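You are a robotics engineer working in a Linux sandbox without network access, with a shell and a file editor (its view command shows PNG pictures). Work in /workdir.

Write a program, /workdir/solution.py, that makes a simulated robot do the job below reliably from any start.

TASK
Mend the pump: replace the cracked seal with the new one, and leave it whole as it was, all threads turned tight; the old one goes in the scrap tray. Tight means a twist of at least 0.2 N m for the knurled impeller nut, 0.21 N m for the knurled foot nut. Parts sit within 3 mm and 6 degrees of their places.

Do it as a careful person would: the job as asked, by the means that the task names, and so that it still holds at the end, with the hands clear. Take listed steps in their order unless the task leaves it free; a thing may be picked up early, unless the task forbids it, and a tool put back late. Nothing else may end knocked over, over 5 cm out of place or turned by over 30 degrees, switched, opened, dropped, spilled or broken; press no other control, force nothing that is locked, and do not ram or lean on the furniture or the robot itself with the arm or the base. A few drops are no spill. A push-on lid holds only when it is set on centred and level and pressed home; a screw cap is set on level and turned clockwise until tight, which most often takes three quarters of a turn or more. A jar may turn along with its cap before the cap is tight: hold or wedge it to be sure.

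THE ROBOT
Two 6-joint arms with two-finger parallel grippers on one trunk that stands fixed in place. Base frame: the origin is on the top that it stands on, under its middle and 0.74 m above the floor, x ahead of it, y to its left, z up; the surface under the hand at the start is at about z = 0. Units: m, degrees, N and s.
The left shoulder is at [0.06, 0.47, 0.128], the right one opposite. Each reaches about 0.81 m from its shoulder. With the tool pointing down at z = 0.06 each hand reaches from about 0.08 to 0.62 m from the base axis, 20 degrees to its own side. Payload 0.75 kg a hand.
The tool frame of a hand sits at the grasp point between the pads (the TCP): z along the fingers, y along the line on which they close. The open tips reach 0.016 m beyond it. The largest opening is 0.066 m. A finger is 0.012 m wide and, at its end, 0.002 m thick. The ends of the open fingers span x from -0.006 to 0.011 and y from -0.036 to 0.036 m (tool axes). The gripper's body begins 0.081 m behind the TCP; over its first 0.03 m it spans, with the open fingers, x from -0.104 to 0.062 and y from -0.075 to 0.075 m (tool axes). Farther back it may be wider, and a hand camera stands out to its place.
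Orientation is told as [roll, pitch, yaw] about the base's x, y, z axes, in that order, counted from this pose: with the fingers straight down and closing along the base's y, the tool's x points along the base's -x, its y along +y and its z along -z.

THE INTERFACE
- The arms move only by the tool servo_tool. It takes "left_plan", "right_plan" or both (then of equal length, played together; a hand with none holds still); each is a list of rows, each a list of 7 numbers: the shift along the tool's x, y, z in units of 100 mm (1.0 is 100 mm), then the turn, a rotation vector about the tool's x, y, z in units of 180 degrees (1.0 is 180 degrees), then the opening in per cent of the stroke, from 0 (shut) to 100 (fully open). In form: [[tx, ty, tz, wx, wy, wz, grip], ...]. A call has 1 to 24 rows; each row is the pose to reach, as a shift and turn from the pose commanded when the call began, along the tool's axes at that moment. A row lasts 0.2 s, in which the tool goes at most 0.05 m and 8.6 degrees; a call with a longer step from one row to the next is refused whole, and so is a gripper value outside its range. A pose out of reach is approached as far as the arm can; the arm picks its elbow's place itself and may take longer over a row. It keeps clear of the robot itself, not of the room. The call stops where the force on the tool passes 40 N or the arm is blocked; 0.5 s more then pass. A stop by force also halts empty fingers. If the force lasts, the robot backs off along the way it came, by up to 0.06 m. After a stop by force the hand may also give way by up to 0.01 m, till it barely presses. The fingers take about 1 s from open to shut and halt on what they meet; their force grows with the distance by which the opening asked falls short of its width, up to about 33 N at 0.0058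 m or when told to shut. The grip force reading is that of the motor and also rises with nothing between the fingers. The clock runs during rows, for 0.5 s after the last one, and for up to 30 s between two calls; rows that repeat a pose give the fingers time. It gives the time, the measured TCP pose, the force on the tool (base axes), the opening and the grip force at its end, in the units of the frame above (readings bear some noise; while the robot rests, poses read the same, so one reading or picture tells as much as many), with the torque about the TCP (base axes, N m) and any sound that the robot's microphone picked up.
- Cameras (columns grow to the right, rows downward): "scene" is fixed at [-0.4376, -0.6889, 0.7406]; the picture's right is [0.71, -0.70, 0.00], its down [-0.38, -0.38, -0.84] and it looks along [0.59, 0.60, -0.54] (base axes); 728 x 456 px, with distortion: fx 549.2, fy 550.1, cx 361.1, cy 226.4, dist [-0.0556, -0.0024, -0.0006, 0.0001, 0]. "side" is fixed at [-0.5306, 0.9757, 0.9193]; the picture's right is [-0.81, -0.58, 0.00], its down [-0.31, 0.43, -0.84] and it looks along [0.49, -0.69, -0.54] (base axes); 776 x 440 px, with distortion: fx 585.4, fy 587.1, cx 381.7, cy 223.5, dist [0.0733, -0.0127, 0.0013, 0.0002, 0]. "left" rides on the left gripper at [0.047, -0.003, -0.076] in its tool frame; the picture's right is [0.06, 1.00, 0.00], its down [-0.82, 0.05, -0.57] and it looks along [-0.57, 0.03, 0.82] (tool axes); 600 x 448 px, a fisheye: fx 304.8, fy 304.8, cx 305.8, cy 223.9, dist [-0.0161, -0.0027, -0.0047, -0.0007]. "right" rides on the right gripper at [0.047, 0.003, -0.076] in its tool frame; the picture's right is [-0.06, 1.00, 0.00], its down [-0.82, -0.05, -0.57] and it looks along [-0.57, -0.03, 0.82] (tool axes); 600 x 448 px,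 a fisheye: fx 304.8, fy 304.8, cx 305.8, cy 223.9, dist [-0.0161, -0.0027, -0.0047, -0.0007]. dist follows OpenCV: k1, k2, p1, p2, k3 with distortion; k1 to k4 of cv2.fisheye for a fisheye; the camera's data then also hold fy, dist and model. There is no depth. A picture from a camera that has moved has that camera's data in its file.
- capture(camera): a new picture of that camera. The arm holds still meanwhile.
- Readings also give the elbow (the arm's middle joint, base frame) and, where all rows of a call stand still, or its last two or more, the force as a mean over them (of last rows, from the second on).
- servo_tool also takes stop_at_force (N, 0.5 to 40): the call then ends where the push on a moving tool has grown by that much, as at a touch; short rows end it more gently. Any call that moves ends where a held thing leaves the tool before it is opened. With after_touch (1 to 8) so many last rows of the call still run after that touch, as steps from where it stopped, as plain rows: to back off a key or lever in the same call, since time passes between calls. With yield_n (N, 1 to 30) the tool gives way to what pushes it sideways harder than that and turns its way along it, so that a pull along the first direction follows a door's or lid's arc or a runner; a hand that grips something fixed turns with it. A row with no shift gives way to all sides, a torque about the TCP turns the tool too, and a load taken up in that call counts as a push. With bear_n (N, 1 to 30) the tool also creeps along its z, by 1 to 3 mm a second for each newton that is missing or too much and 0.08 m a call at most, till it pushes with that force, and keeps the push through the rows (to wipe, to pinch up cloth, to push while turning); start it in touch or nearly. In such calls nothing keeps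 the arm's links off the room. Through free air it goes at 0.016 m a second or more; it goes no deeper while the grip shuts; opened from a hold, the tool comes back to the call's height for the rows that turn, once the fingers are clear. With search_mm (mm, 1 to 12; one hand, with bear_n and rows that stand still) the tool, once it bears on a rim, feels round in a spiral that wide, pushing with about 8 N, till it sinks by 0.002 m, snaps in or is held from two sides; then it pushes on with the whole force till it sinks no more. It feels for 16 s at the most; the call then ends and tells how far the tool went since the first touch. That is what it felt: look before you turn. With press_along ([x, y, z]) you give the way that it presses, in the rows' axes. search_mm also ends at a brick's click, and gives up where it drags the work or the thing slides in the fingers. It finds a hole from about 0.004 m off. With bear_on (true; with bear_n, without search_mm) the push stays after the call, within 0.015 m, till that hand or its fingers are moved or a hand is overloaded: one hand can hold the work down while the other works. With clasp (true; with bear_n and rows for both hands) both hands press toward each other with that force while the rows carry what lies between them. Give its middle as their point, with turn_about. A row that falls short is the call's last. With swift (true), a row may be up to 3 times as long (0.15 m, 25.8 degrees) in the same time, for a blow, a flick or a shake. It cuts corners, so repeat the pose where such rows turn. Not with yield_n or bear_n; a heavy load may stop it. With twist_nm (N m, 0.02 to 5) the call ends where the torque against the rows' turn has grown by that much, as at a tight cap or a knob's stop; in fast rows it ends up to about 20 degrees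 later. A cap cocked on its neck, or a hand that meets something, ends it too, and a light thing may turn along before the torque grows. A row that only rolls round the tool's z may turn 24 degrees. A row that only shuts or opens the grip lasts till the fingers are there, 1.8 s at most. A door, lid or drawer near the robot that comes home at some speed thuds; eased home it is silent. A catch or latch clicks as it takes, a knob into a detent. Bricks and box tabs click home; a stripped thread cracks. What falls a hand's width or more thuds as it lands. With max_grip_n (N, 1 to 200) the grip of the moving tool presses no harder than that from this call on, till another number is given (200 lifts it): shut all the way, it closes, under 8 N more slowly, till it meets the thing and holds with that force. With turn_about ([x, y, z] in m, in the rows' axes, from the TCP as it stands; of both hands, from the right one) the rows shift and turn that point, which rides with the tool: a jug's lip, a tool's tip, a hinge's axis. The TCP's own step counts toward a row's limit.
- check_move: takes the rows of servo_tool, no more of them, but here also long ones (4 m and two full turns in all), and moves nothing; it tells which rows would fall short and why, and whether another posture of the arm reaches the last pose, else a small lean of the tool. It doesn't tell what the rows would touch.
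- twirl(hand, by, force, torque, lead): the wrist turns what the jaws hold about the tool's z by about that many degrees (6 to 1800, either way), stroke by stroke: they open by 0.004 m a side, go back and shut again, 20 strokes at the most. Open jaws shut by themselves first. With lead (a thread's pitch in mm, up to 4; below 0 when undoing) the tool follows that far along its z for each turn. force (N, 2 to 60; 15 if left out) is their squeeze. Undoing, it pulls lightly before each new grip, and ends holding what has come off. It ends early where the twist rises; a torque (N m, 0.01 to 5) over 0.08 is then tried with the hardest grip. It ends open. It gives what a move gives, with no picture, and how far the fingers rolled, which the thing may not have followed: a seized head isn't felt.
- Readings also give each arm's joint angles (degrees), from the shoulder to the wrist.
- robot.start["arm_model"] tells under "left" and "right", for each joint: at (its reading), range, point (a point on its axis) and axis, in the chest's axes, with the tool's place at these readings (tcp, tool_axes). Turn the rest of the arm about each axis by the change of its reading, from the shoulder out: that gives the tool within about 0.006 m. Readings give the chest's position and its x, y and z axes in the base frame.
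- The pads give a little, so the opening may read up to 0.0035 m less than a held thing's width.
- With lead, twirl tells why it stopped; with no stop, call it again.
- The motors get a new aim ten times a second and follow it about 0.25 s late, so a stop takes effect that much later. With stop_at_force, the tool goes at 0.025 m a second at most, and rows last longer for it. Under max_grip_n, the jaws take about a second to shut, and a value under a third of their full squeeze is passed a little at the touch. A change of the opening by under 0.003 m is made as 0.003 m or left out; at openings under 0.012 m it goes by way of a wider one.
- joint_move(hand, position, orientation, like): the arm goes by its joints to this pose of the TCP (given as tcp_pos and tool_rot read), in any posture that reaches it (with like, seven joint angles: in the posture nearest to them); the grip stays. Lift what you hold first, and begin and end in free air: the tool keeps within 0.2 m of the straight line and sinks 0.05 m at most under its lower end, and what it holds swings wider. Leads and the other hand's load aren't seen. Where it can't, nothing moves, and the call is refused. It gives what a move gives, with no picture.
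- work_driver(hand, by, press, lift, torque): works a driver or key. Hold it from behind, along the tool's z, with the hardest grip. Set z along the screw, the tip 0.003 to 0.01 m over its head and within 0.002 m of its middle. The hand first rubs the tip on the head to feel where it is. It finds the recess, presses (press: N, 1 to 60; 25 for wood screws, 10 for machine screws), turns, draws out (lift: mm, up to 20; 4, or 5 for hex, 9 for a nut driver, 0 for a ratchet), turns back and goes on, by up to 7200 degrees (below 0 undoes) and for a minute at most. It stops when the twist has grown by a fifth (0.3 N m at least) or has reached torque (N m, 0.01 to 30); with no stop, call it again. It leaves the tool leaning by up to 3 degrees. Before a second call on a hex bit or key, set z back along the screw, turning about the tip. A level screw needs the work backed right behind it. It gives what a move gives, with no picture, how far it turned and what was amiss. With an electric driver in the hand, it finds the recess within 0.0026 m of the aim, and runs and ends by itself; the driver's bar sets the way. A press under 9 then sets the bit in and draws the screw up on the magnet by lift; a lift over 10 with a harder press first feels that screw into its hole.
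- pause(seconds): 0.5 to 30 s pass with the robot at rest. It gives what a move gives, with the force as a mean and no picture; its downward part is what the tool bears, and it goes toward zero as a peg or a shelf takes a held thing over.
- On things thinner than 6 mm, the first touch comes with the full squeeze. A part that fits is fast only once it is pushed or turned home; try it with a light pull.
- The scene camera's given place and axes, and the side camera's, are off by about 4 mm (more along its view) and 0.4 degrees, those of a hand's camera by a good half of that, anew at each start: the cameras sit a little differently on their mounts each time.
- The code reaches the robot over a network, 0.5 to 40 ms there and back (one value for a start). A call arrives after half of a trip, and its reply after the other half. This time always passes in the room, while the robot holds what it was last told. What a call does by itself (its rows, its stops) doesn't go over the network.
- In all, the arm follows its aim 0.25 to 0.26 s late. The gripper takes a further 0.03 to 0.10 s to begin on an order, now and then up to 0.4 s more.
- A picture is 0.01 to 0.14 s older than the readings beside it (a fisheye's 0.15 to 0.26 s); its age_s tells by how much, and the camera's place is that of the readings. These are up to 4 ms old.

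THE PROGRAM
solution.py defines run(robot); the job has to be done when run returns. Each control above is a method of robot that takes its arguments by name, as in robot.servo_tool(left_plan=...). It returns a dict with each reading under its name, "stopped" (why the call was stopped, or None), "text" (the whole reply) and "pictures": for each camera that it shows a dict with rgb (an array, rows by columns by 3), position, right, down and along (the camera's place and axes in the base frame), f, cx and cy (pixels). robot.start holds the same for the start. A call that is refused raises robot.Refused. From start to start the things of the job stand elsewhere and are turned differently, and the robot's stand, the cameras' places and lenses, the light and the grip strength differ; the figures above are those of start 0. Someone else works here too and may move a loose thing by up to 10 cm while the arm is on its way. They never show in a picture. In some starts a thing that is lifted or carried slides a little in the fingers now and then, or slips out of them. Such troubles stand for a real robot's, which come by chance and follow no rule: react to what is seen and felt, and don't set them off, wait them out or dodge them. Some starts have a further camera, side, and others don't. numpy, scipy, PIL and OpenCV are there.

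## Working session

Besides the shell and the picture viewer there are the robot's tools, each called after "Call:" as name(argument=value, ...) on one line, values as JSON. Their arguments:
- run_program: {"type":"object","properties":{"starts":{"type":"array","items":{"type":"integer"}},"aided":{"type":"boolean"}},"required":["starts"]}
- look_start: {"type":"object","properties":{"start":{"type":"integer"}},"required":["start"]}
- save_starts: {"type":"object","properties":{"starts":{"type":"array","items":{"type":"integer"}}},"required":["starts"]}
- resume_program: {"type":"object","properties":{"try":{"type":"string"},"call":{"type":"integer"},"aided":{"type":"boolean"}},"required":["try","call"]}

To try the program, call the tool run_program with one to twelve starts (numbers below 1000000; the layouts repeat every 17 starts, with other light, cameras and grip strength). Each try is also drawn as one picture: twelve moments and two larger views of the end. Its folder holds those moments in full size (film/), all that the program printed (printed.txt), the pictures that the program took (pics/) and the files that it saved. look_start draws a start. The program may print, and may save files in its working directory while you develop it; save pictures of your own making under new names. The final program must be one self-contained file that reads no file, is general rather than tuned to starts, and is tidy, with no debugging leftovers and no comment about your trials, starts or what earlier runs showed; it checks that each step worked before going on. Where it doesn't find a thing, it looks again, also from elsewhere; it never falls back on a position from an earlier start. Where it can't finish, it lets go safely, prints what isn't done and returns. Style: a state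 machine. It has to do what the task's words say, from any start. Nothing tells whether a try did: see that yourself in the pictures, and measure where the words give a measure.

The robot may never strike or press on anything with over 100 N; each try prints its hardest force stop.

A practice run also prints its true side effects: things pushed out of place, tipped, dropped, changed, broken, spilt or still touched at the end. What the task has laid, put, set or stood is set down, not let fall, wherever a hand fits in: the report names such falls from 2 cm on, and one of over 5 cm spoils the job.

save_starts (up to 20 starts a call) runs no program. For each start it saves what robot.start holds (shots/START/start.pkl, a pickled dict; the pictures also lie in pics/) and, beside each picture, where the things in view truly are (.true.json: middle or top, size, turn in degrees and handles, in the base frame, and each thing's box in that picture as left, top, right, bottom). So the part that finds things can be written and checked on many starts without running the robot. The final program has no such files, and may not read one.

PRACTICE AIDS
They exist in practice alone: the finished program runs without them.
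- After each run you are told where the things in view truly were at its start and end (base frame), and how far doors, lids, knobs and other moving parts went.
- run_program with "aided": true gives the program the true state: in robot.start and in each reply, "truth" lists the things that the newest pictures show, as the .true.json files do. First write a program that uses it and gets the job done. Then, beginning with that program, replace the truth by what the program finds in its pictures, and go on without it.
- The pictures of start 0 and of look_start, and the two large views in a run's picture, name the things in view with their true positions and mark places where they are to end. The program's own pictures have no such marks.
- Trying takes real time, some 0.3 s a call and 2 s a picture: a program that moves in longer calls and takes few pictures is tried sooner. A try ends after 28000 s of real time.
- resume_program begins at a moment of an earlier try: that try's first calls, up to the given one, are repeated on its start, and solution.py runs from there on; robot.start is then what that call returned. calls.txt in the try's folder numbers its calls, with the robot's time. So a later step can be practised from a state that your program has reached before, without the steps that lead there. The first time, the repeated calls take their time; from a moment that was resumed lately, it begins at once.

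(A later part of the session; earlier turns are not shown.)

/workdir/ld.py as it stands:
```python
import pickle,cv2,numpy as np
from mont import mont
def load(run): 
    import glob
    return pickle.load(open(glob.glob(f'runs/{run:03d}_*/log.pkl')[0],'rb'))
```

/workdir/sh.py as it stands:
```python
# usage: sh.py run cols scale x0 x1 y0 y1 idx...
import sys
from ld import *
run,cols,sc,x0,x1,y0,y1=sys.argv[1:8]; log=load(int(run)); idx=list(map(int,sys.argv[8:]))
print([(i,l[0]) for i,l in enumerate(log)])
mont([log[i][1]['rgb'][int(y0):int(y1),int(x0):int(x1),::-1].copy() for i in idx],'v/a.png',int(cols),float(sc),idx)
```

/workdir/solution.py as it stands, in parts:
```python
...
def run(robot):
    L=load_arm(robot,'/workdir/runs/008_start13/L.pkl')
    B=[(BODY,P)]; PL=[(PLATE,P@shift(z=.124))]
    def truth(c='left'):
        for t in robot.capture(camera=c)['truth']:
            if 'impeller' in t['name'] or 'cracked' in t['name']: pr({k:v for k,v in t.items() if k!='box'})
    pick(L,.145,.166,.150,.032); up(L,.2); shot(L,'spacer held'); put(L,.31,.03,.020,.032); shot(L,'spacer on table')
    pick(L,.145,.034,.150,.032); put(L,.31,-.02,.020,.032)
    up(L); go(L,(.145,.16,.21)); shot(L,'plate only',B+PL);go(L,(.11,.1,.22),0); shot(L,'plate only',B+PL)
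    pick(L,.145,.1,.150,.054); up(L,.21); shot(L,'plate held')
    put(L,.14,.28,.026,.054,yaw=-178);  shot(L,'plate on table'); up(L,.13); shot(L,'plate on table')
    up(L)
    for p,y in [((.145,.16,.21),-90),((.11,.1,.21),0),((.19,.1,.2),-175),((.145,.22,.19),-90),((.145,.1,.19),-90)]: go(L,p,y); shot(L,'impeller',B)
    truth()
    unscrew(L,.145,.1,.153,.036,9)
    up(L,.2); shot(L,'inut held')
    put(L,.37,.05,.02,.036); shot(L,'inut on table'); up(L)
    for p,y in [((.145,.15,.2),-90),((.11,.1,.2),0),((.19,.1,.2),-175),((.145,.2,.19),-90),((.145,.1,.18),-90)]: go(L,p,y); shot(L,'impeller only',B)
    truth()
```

Call:
resume_program(try="runs/008_start13", call=207, aided=true)

```text
start 13: the program crashed; ended at 565 s after 32 calls; force stops 0; side effects: rp spacer1 is still touched; picture: runs/009_start13/film.png
truly, at the start (base frame, m): new seal middle [0.156, -0.009, 0.007], turned -29.0 degrees; suction plate middle [0.145, 0.1, 0.134], turned -90.0 degrees; strainer basket middle [0.145, 0.1, 0.15], turned -90.0 degrees; stud spacer middle [0.145, 0.166, 0.137], turned -90.0 degrees; stud spacer middle [0.145, 0.034, 0.137], turned -90.0 degrees; knurled foot nut middle [0.145, 0.166, 0.161], turned -90.0 degrees; knurled foot nut middle [0.145, 0.034, 0.161], turned -90.0 degrees; scrap tray top [0.22, -0.16, 0.008], turned -90.0 degrees; drainage pump leaflet middle [0.512, 0.357, 0.133], turned -92.0 degrees; scrap tray middle [0.22, -0.16, 0.022], turned -90.0 degrees
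truly, at the end (base frame, m): new seal middle [0.156, -0.009, 0.007], turned -29.0 degrees; suction plate middle [0.145, 0.1, 0.134], turned -91.0 degrees; strainer basket middle [0.305, 0.272, 0.02], turned -90.0 degrees; stud spacer middle [0.311, 0.031, 0.007], turned -90.0 degrees; stud spacer middle [0.144, 0.033, 0.229], turned -90.0 degrees; knurled foot nut middle [0.31, 0.083, 0.013], turned -75.0 degrees; knurled foot nut middle [0.309, 0.133, 0.013], turned 169.0 degrees; knurled impeller nut middle [0.145, 0.1, 0.141], turned -90.0 degrees; scrap tray top [0.22, -0.16, 0.008], turned -90.0 degrees; scrap tray middle [0.22, -0.16, 0.022], turned -90.0 degrees
Traceback (most recent call last):
  File "solution.py", line 9, in run
    pick(L,.145,.034,.150,.032); put(L,.31,-.02,.020,.032)
                                 ~~~^^^^^^^^^^^^^^^^^^^^^^
  File "<string>", line 12, in put
  File "<string>", line 9, in go
  File "30_arm", line 148, in move
<run_path>.Trouble: the left arm does not reach [ 0.31 -0.02  0.24]
```

```bash
cd /workdir; tail -1 runs/009*/calls.txt; cat runs/009*/out.txt
```

```text
239 564.5 s servo_tool
pick t: 541.3 pos [ 0.4  0.1 -2.2] q6 -16 w 0.0166 F [ 0.7 -2.2  5.7] T -0.05 
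put t: 550.3 pos [ 0.6  0.7 -3. ] q6 -30 w 0.0166 F [  6.3 -12.1   1.2] T 0.07 
pick t: 563.4 pos [-0.7 -0.8 -3. ] q6 -11 w 0.0166 F [0.  1.5 0.3] T -0.01 
```

```bash
cd /workdir; sed -i 's/put(L,.31,-.02,/put(L,.255,.165,/; s/put(L,.37,.05,/put(L,.365,.105,/' solution.py; sed -i 's/put(L,.255,.165,.020,.032)/put(L,.365,.16,.020,.032)/' solution.py
```

```text
(no output)
```

Call:
resume_program(try="runs/008_start13", call=207, aided=true)

```text
start 13: the program ran to its end; ended at 757 s after 163 calls; force stops 0; side effects: none; picture: runs/010_start13/film.png
truly, at the start (base frame, m): new seal middle [0.156, -0.009, 0.007], turned -29.0 degrees; suction plate middle [0.145, 0.1, 0.134], turned -90.0 degrees; strainer basket middle [0.145, 0.1, 0.15], turned -90.0 degrees; stud spacer middle [0.145, 0.166, 0.137], turned -90.0 degrees; stud spacer middle [0.145, 0.034, 0.137], turned -90.0 degrees; knurled foot nut middle [0.145, 0.166, 0.161], turned -90.0 degrees; knurled foot nut middle [0.145, 0.034, 0.161], turned -90.0 degrees; scrap tray top [0.22, -0.16, 0.008], turned -90.0 degrees; drainage pump leaflet middle [0.512, 0.357, 0.133], turned -92.0 degrees; scrap tray middle [0.22, -0.16, 0.022], turned -90.0 degrees
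truly, at the end (base frame, m): new seal middle [0.156, -0.009, 0.007], turned -29.0 degrees; open impeller middle [0.145, 0.1, 0.122], turned -90.0 degrees; suction plate middle [0.138, 0.281, 0.01], turned -178.0 degrees; strainer basket middle [0.305, 0.272, 0.02], turned -90.0 degrees; stud spacer middle [0.31, 0.029, 0.007], turned -66.0 degrees; stud spacer middle [0.364, 0.161, 0.007], turned -90.0 degrees; knurled foot nut middle [0.31, 0.083, 0.013], turned -75.0 degrees; knurled foot nut middle [0.309, 0.133, 0.013], turned 169.0 degrees; knurled impeller nut middle [0.366, 0.106, 0.007], turned 75.0 degrees; scrap tray top [0.22, -0.16, 0.008], turned -90.0 degrees; scrap tray middle [0.22, -0.16, 0.022], turned -90.0 degrees
```

```bash
cd /workdir; tail -1 runs/010*/calls.txt; cat runs/010*/out.txt
```

```text
370 756.6 s capture
pick t: 541.3 pos [-0.4  0.4 -2.1] q6 -16 w 0.0166 F [-0.5 -0.5  0.7] T -0.05 
put t: 550.3 pos [ 0.2 -0.5 -2.9] q6 -30 w 0.0155 F [  7.5 -12.2   0.4] T -0.05 
pick t: 563.4 pos [-0.1 -0.5 -3.1] q6 -12 w 0.0166 F [-1.5  5.2  0.5] T 0.03 
put t: 571.2 pos [ 0.1  0.6 -0.9] q6 -45 w 0.0166 F [ 3.1 -2.   2.2] T -0.02 
place plate only True 0.93 151 [-0.3  0.2  0.2  0.   0.  -0.1]
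place plate only True 0.97 189 [-0.2 -0.3  0.2  0.  -0.1 -0.1]
pick t: 592.4 pos [ 0.1 -0.1 -2.1] q6 -13 w 0.0451 F [ 0.5 -2.8 -0.4] T 0.0 
put t: 602.6 pos [-0.1  0.1 -2.3] q6 -111 w 0.0451 F [-0.8 -1.5  3.4] T -0.06 
place impeller True 0.94 132 [0.2 0.2 0.1 0.  0.  0. ]
place impeller True 0.97 148 [-0.1 -0.4  0.2 -0.  -0.  -0. ]
place impeller True 0.96 142 [ 0.3  0.5 -0.2  0.1  0.1  0.1]
place impeller True 0.85 146 [ 0.2 -0.6  0.5 -0.2  0.   0. ]
place impeller True 0.95 66 [-0.2  0.5 -0.3  0.1  0.   0. ]
{'name': 'open impeller', 'centre': [0.145, 0.1, 0.122], 'size': [0.076, 0.076, 0.024], 'yaw': -90.0, 'tilt': 0, 'foot_top_z': [0.11, 0.134]}
{'name': 'knurled impeller nut', 'centre': [0.145, 0.1, 0.141], 'size': [0.026, 0.026, 0.014], 'yaw': -90.0, 'tilt': 0, 'foot_top_z': [0.134, 0.148]}
pull t: 640.7 pos [ 0.2 -0.4  0.1] q6 159 w 0.0248 F [-1.2  3.7 -7.6] T -0.01 
pull t: 649.9 pos [ 0.2 -0.3  0.1] q6 159 w 0.0233 F [ -0.7   3.2 -11.8] T 0.0 
pull t: 660.5 pos [ 0.3 -0.7  0.1] q6 159 w 0.0233 F [ -1.    4.7 -16.1] T -0.03 
pull t: 670.4 pos [ 0.1 -0.4  0. ] q6 160 w 0.0244 F [ -0.8   2.2 -16. ] T 0.01 
pull t: 679.4 pos [ 0.1 -0.5  0.1] q6 159 w 0.0241 F [ -1.    2.4 -18.6] T -0.03 
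pull t: 688.5 pos [ 0.3 -0.   0.1] q6 160 w 0.0248 F [ -0.5  -0.1 -15.3] T -0.02 
pull t: 699.3 pos [0.  0.6 1. ] q6 160 w 0.0248 F [-0.3  5.4 -5.5] T 0.02 
pull t: 709.3 pos [0.3 0.  1.6] q6 161 w 0.0248 F [-1.7  2.7 -4.8] T 0.0 
pull t: 719.6 pos [-0.3 -1.4  2.8] q6 161 w 0.0248 F [-1.1  5.6 -5.4] T -0.03 
put t: 732.2 pos [ 0.7 -0.3  1. ] q6 -41 w 0.0244 F [ 2.3 -4.3  9.8] T 0.01 
place impeller only True 1.0 127 [ 0.2  0.1  0.2 -0.  -0.   0. ]
place impeller only True 0.95 147 [-0.4 -0.7  0.  -0.  -0.  -0.1]
place impeller only True 0.97 142 [ 0.3  0.4 -0.1  0.1  0.1  0.1]
place impeller only True 0.82 109 [ 0.2 -0.1  0.1 -0.1 -0.   0. ]
place impeller only True 0.95 65 [-0.2  0.4  0.1  0.1  0.   0. ]
{'name': 'open impeller', 'centre': [0.145, 0.1, 0.122], 'size': [0.076, 0.076, 0.024], 'yaw': -90.0, 'tilt': 0, 'foot_top_z': [0.11, 0.134]}
{'name': 'knurled impeller nut', 'centre': [0.366, 0.106, 0.007], 'size': [0.026, 0.026, 0.014], 'yaw': 75.0, 'tilt': 0, 'foot_top_z': [0.0, 0.014]}
```

```bash
cd /workdir; python3 sh.py 10 3 1.6 120 490 0 300 0 4 6 13 14 18
```

```text
[(0, 'spacer held'), (1, 'spacer on table'), (2, 'plate only'), (3, 'plate only'), (4, 'plate held'), (5, 'plate on table'), (6, 'plate on table'), (7, 'impeller'), (8, 'impeller'), (9, 'impeller'), (10, 'impeller'), (11, 'impeller'), (12, 'inut held'), (13, 'inut on table'), (14, 'impeller only'), (15, 'impeller only'), (16, 'impeller only'), (17, 'impeller only'), (18, 'impeller only')]
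```

View /workdir/v/a.png

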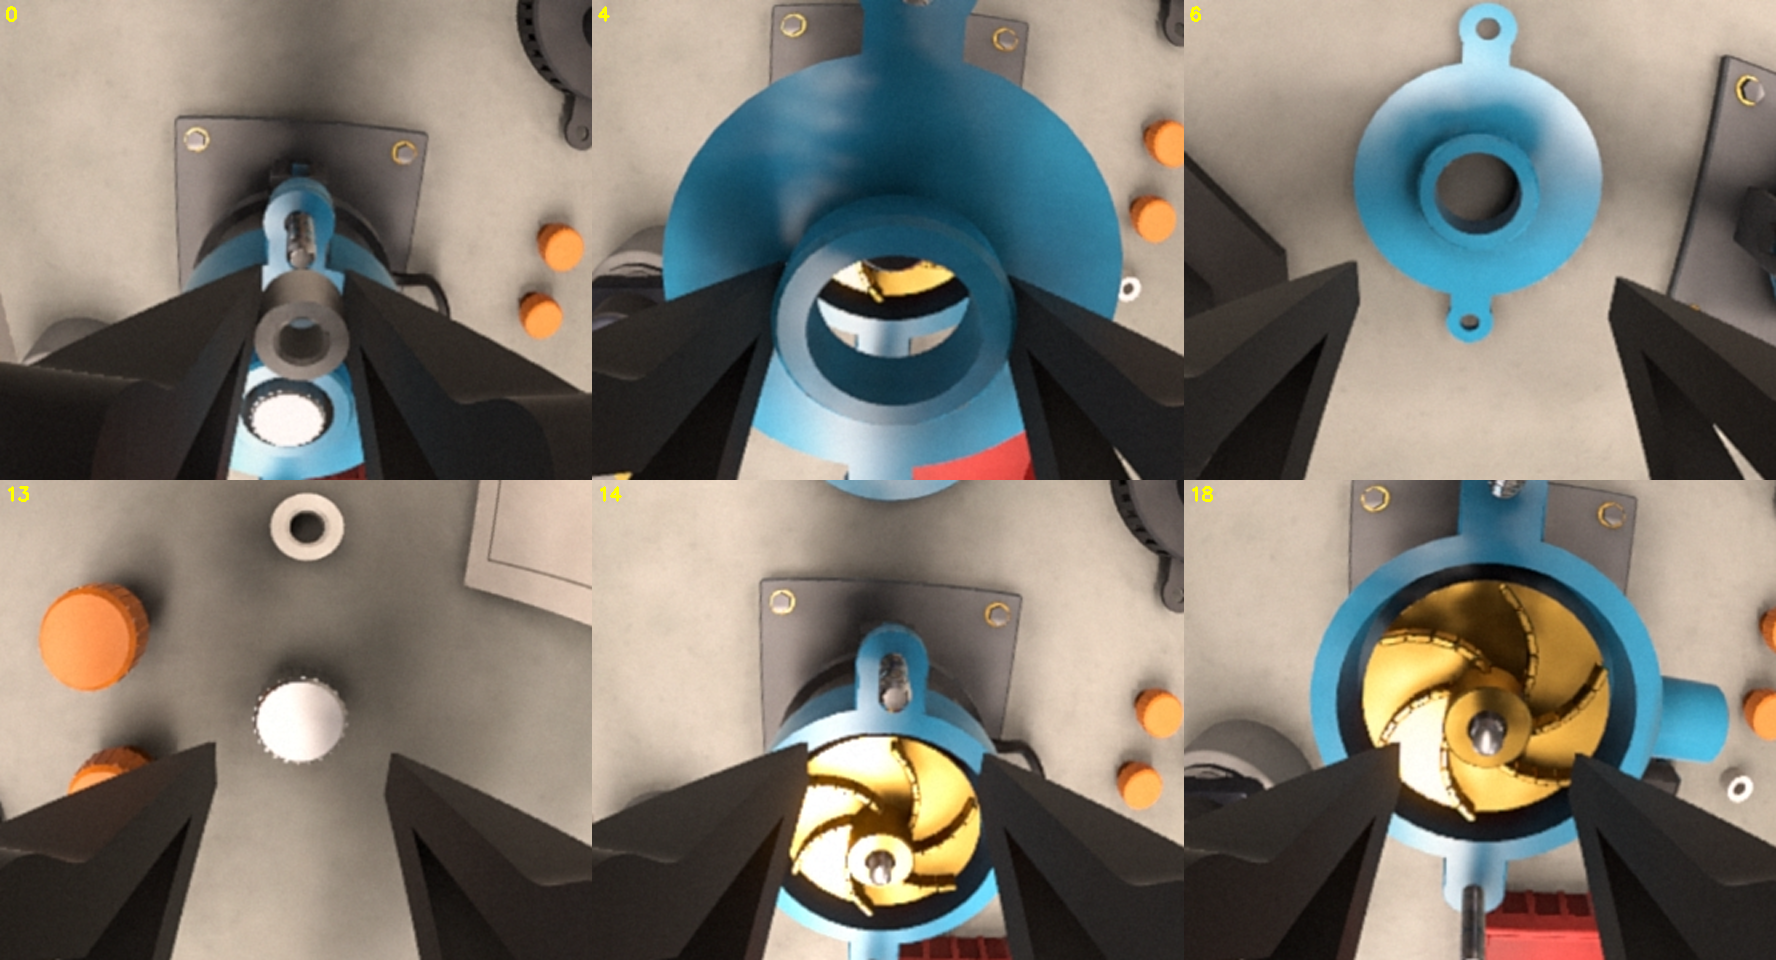

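```bash
cd /workdir && ls -la . src runs && cat src/10_geometry.py src/15_parts.py
```

```text
.:
total 112
drwxr-xr-x  8 agent agent 4096 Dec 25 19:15 .
drwxr-xr-x 22 root  root  4096 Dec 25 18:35 ..
-rw-r--r--  1 agent agent 1761 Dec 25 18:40 base.py
-rw-r--r--  1 agent agent 1106 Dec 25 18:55 dev.py
-rw-r--r--  1 agent agent 1073 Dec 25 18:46 e1.py
-rw-r--r--  1 agent agent 3994 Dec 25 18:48 e2.pkl
-rw-r--r--  1 agent agent 1916 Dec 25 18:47 e2.py
-rw-r--r--  1 agent agent  923 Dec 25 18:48 e3.py
-rw-r--r--  1 agent agent  658 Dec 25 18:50 e4.py
-rw-r--r--  1 agent agent 2900 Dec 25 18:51 e5.py
-rw-r--r--  1 agent agent  978 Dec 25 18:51 e6.py
-rw-r--r--  1 agent agent  154 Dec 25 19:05 e7.py
-rw-r--r--  1 agent agent 4105 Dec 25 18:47 fit.py
-rw-r--r--  1 agent agent  918 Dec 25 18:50 kin.py
-rw-r--r--  1 agent agent  161 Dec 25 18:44 ld.py
-rw-r--r--  1 agent agent  778 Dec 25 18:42 mont.py
drwxr-xr-x  2 agent agent 4096 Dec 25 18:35 pics
drwxr-xr-x 12 agent agent 4096 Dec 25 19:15 runs
-rw-r--r--  1 agent agent  329 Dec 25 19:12 sh.py
drwxr-xr-x 19 agent agent 4096 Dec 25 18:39 shots
-rw-r--r--  1 agent agent 1252 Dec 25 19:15 solution.py
drwxr-xr-x  2 agent agent 4096 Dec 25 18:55 src
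drwxr-xr-x  3 agent agent 4096 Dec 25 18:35 start0
drwxr-xr-x  2 agent agent 4096 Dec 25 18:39 v
-rw-r--r--  1 agent agent 5917 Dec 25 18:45 vis.py
-rw-r--r--  1 agent agent 1863 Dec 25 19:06 xp.py

runs:
total 48
drwxr-xr-x 12 agent agent 4096 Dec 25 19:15 .
drwxr-xr-x  8 agent agent 4096 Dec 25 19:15 ..
drwxr-xr-x  4 agent agent 4096 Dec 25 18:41 002_start13
drwxr-xr-x  4 agent agent 4096 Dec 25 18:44 003_start13
drwxr-xr-x  4 agent agent 4096 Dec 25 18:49 004_start13
drwxr-xr-x  4 agent agent 4096 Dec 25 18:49 004_start7
drwxr-xr-x  4 agent agent 4096 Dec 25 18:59 005_start13
drwxr-xr-x  4 agent agent 4096 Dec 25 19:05 006_start13
drwxr-xr-x  4 agent agent 4096 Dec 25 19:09 007_start13
drwxr-xr-x  4 agent agent 4096 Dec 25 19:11 008_start13
drwxr-xr-x  4 agent agent 4096 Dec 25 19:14 009_start13
drwxr-xr-x  4 agent agent 4096 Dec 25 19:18 010_start13

src:
total 48
drwxr-xr-x 2 agent agent  4096 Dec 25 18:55 .
drwxr-xr-x 8 agent agent  4096 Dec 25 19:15 ..
-rw-r--r-- 1 agent agent  5165 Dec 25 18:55 10_geometry.py
-rw-r--r-- 1 agent agent  1101 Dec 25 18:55 15_parts.py
-rw-r--r-- 1 agent agent  8766 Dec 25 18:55 20_vision.py
-rw-r--r-- 1 agent agent 12874 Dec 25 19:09 30_arm.py
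from dataclasses import dataclass

import cv2
import numpy as np
from scipy.spatial.transform import Rotation

MM = 0.001
DEG = np.pi / 180
DOWN = np.diag([-1.0, 1.0, -1.0])


# ---------------------------------------------------------------- poses

def rotation(vector):
    return cv2.Rodrigues(np.array(vector, float))[0]


def rotation_vector(matrix):
    return Rotation.from_matrix(matrix).as_rotvec()


def pose(turn=np.eye(3), place=(0, 0, 0)):
    result = np.eye(4)
    result[:3, :3], result[:3, 3] = turn, place
    return result


def shift(x=0.0, y=0.0, z=0.0):
    return pose(place=(x, y, z))


def upright(place, yaw=0.0):
    return pose(rotation((0, 0, yaw)), place)


def pointing_down(place, yaw, pitch=0.0):
    """Tool pose with the fingers down, leaning by pitch about the line on which they close."""
    return pose(rotation((0, 0, yaw)) @ rotation((0, pitch, 0)) @ DOWN, place)


def inverse(frame):
    return pose(frame[:3, :3].T, -frame[:3, :3].T @ frame[:3, 3])


def carry(frame, points):
    return np.asarray(points, float) @ frame[:3, :3].T + frame[:3, 3]


def from_twist(twist):
    return pose(rotation(twist[3:]), twist[:3])


def to_twist(frame):
    return np.r_[frame[:3, 3], rotation_vector(frame[:3, :3])]


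def difference(goal, now):
    """Shift and turn, in world axes, that take one pose to another."""
    return np.r_[goal[:3, 3] - now[:3, 3], rotation_vector(goal[:3, :3] @ now[:3, :3].T)]


def yaw_of(frame):
    """Heading of a frame's y axis, which is level in upright things and in a leaning tool alike."""
    return np.arctan2(-frame[0, 1], frame[1, 1])


def tilt_of(frame):
    return np.arccos(min(abs(frame[2, 2]), 1.0))


def wrap(angle, period=2 * np.pi):
    return (angle + period / 2) % period - period / 2


def spread(millimetres, degrees):
    """Covariance of a twist from its standard deviations."""
    return np.diag(np.r_[np.ones(3) * millimetres * MM, np.ones(3) * degrees * DEG] ** 2 + 1e-14)


def slope(function, size, step=1e-5):
    """Value and Jacobian of a function at zero."""
    value = function(np.zeros(size))
    return value, np.stack([(function(axis * step) - value) / step for axis in np.eye(size)], -1)


class Shape:
    """Model of a thing in millimetres: solids that hide what is behind them, and edges that show.

    tubes: (x, y, z0, z1, radius, bore); boxes: (x0, x1, y0, y1, z0, z1); rings: (x, y, z, radius);
    lines: (from, to); flanks: (x, y, z0, z1, radius), the outline of a round side.
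    """

    def __init__(self, tubes=(), boxes=(), rings=(), lines=(), flanks=(), pitch=3.0):
        self.tubes = np.reshape(tubes, (-1, 6)) * MM
        self.boxes = np.reshape(boxes, (-1, 6)) * MM
        self.flanks = np.reshape(flanks, (-1, 5)) * MM
        points, tangents = [np.zeros((0, 3))], [np.zeros((0, 3))]
        for x, y, z, radius in rings:
            count = int(round(26 * np.sqrt(radius) / pitch))
            angle = (np.arange(count) + 0.5) * 2 * np.pi / count
            points.append(np.c_[x + radius * np.cos(angle), y + radius * np.sin(angle), np.full(count, z)])
            tangents.append(np.c_[-np.sin(angle), np.cos(angle), np.zeros(count)])
        for first, last in lines:
            span = np.subtract(last, first)
            count = max(2, int(round(5 * np.sqrt(np.linalg.norm(span)) / pitch)))
            points.append(first + np.outer((np.arange(count) + 0.5) / count, span))
            tangents.append(np.tile(span / np.linalg.norm(span), (count, 1)))
        self.points, self.tangents = np.vstack(points) * MM, np.vstack(tangents)

    def edges(self, eye):
        points, tangents = [self.points], [self.tangents]
        for x, y, z0, z1, radius in self.flanks:
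            away = eye[:2] - (x, y)
            half = np.arccos(min(radius / np.linalg.norm(away), 1.0))
            for angle in np.arctan2(away[1], away[0]) + np.array([-half, half]):
                points.append([(x + radius * np.cos(angle), y + radius * np.sin(angle), z)
                               for z in np.linspace(z0, z1, 6)[1:-1]])
                tangents.append([(0, 0, 1)] * 4)
        return np.vstack(points), np.vstack(tangents)

    def hides(self, eye, points, skin=0.4 * MM):
        sight = points - eye
        sight = np.where(np.abs(sight) < 1e-9, 1e-9, sight)
        hidden = np.zeros(len(points), bool)
        for x, y, z0, z1, radius, bore in self.tubes:
            ends = (np.array([[z0 + skin], [z1 - skin]]) - eye[2]) / sight[:, 2]
            enter, leave = np.maximum(ends.min(0), 0), np.minimum(ends.max(0), 1)
            away = eye[:2] - (x, y)
            nearest = np.clip(-(sight[:, :2] @ away) / (sight[:, :2] ** 2).sum(1), enter, leave)
            off = np.linalg.norm(away + sight[:, :2] * np.stack([nearest, enter, leave])[..., None], axis=2)
            hidden |= (leave > enter) & (off[0] < radius - skin) & (off.max(0) > (bore and bore + skin))
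        for box in self.boxes:
            low, high = (box[::2] + skin - eye) / sight, (box[1::2] - skin - eye) / sight
            hidden |= np.minimum(np.maximum(low, high).min(1), 1) > np.maximum(np.minimum(low, high).max(1), 0)
        return hidden


class Trouble(Exception):
    """A step that did not work."""


STUD = 66
CORNERS = [(70.5, 85.5), (-70.5, 85.5), (-70.5, -85.5), (70.5, -85.5)]
BODY = Shape(
    boxes=[(-70.5, 70.5, -85.5, 85.5, 0, 5.5), (50, 78, -13, 13, 95, 121), (-11, 11, -64, 64, 6, 55),
           (-9, 9, -75, 75, 114, 124)],
    tubes=[(0, 0, 91.5, 124, 52, 0), (0, 0, 50, 91.5, 47.5, 0), (0, 0, 20, 50, 51, 0)],
    lines=[((*CORNERS[i - 1], z), (*CORNERS[i], z)) for i in range(4) for z in (0, 5.5)],
    rings=[(x * 57.5, y * 72.5, 7.5, 7) for x in (1, -1) for y in (1, -1)] + [(0, 0, 91.5, 52)],
    flanks=[(0, 0, 92, 124, 52)])
PLATE = Shape(tubes=[(0, 0, 0, 6.5, 52, 0)], boxes=[(-11, 11, -77, 77, 0, 6)], rings=[(0, 0, 6.5, 52)])
STRAINER = Shape(tubes=[(0, 0, 0, 24.3, 46, 0), (0, 0, 24, 39.5, 14.3, 0)], boxes=[(-11, 11, -77, 77, 14, 18)],
                 rings=[(0, 0, 24.3, 46), (0, 0, 39.5, 14.3)], flanks=[(0, 0, 25, 39, 14.3)])
FOOT_NUT = Shape(tubes=[(0, 0, 14, 26, 14, 0), (0, 0, 0, 14, 9.2, 0)], rings=[(0, 0, 26, 14), (0, 0, 14.2, 14)],
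                 flanks=[(0, 0, 14, 26, 14), (0, 0, 0, 14, 9.2)])
```

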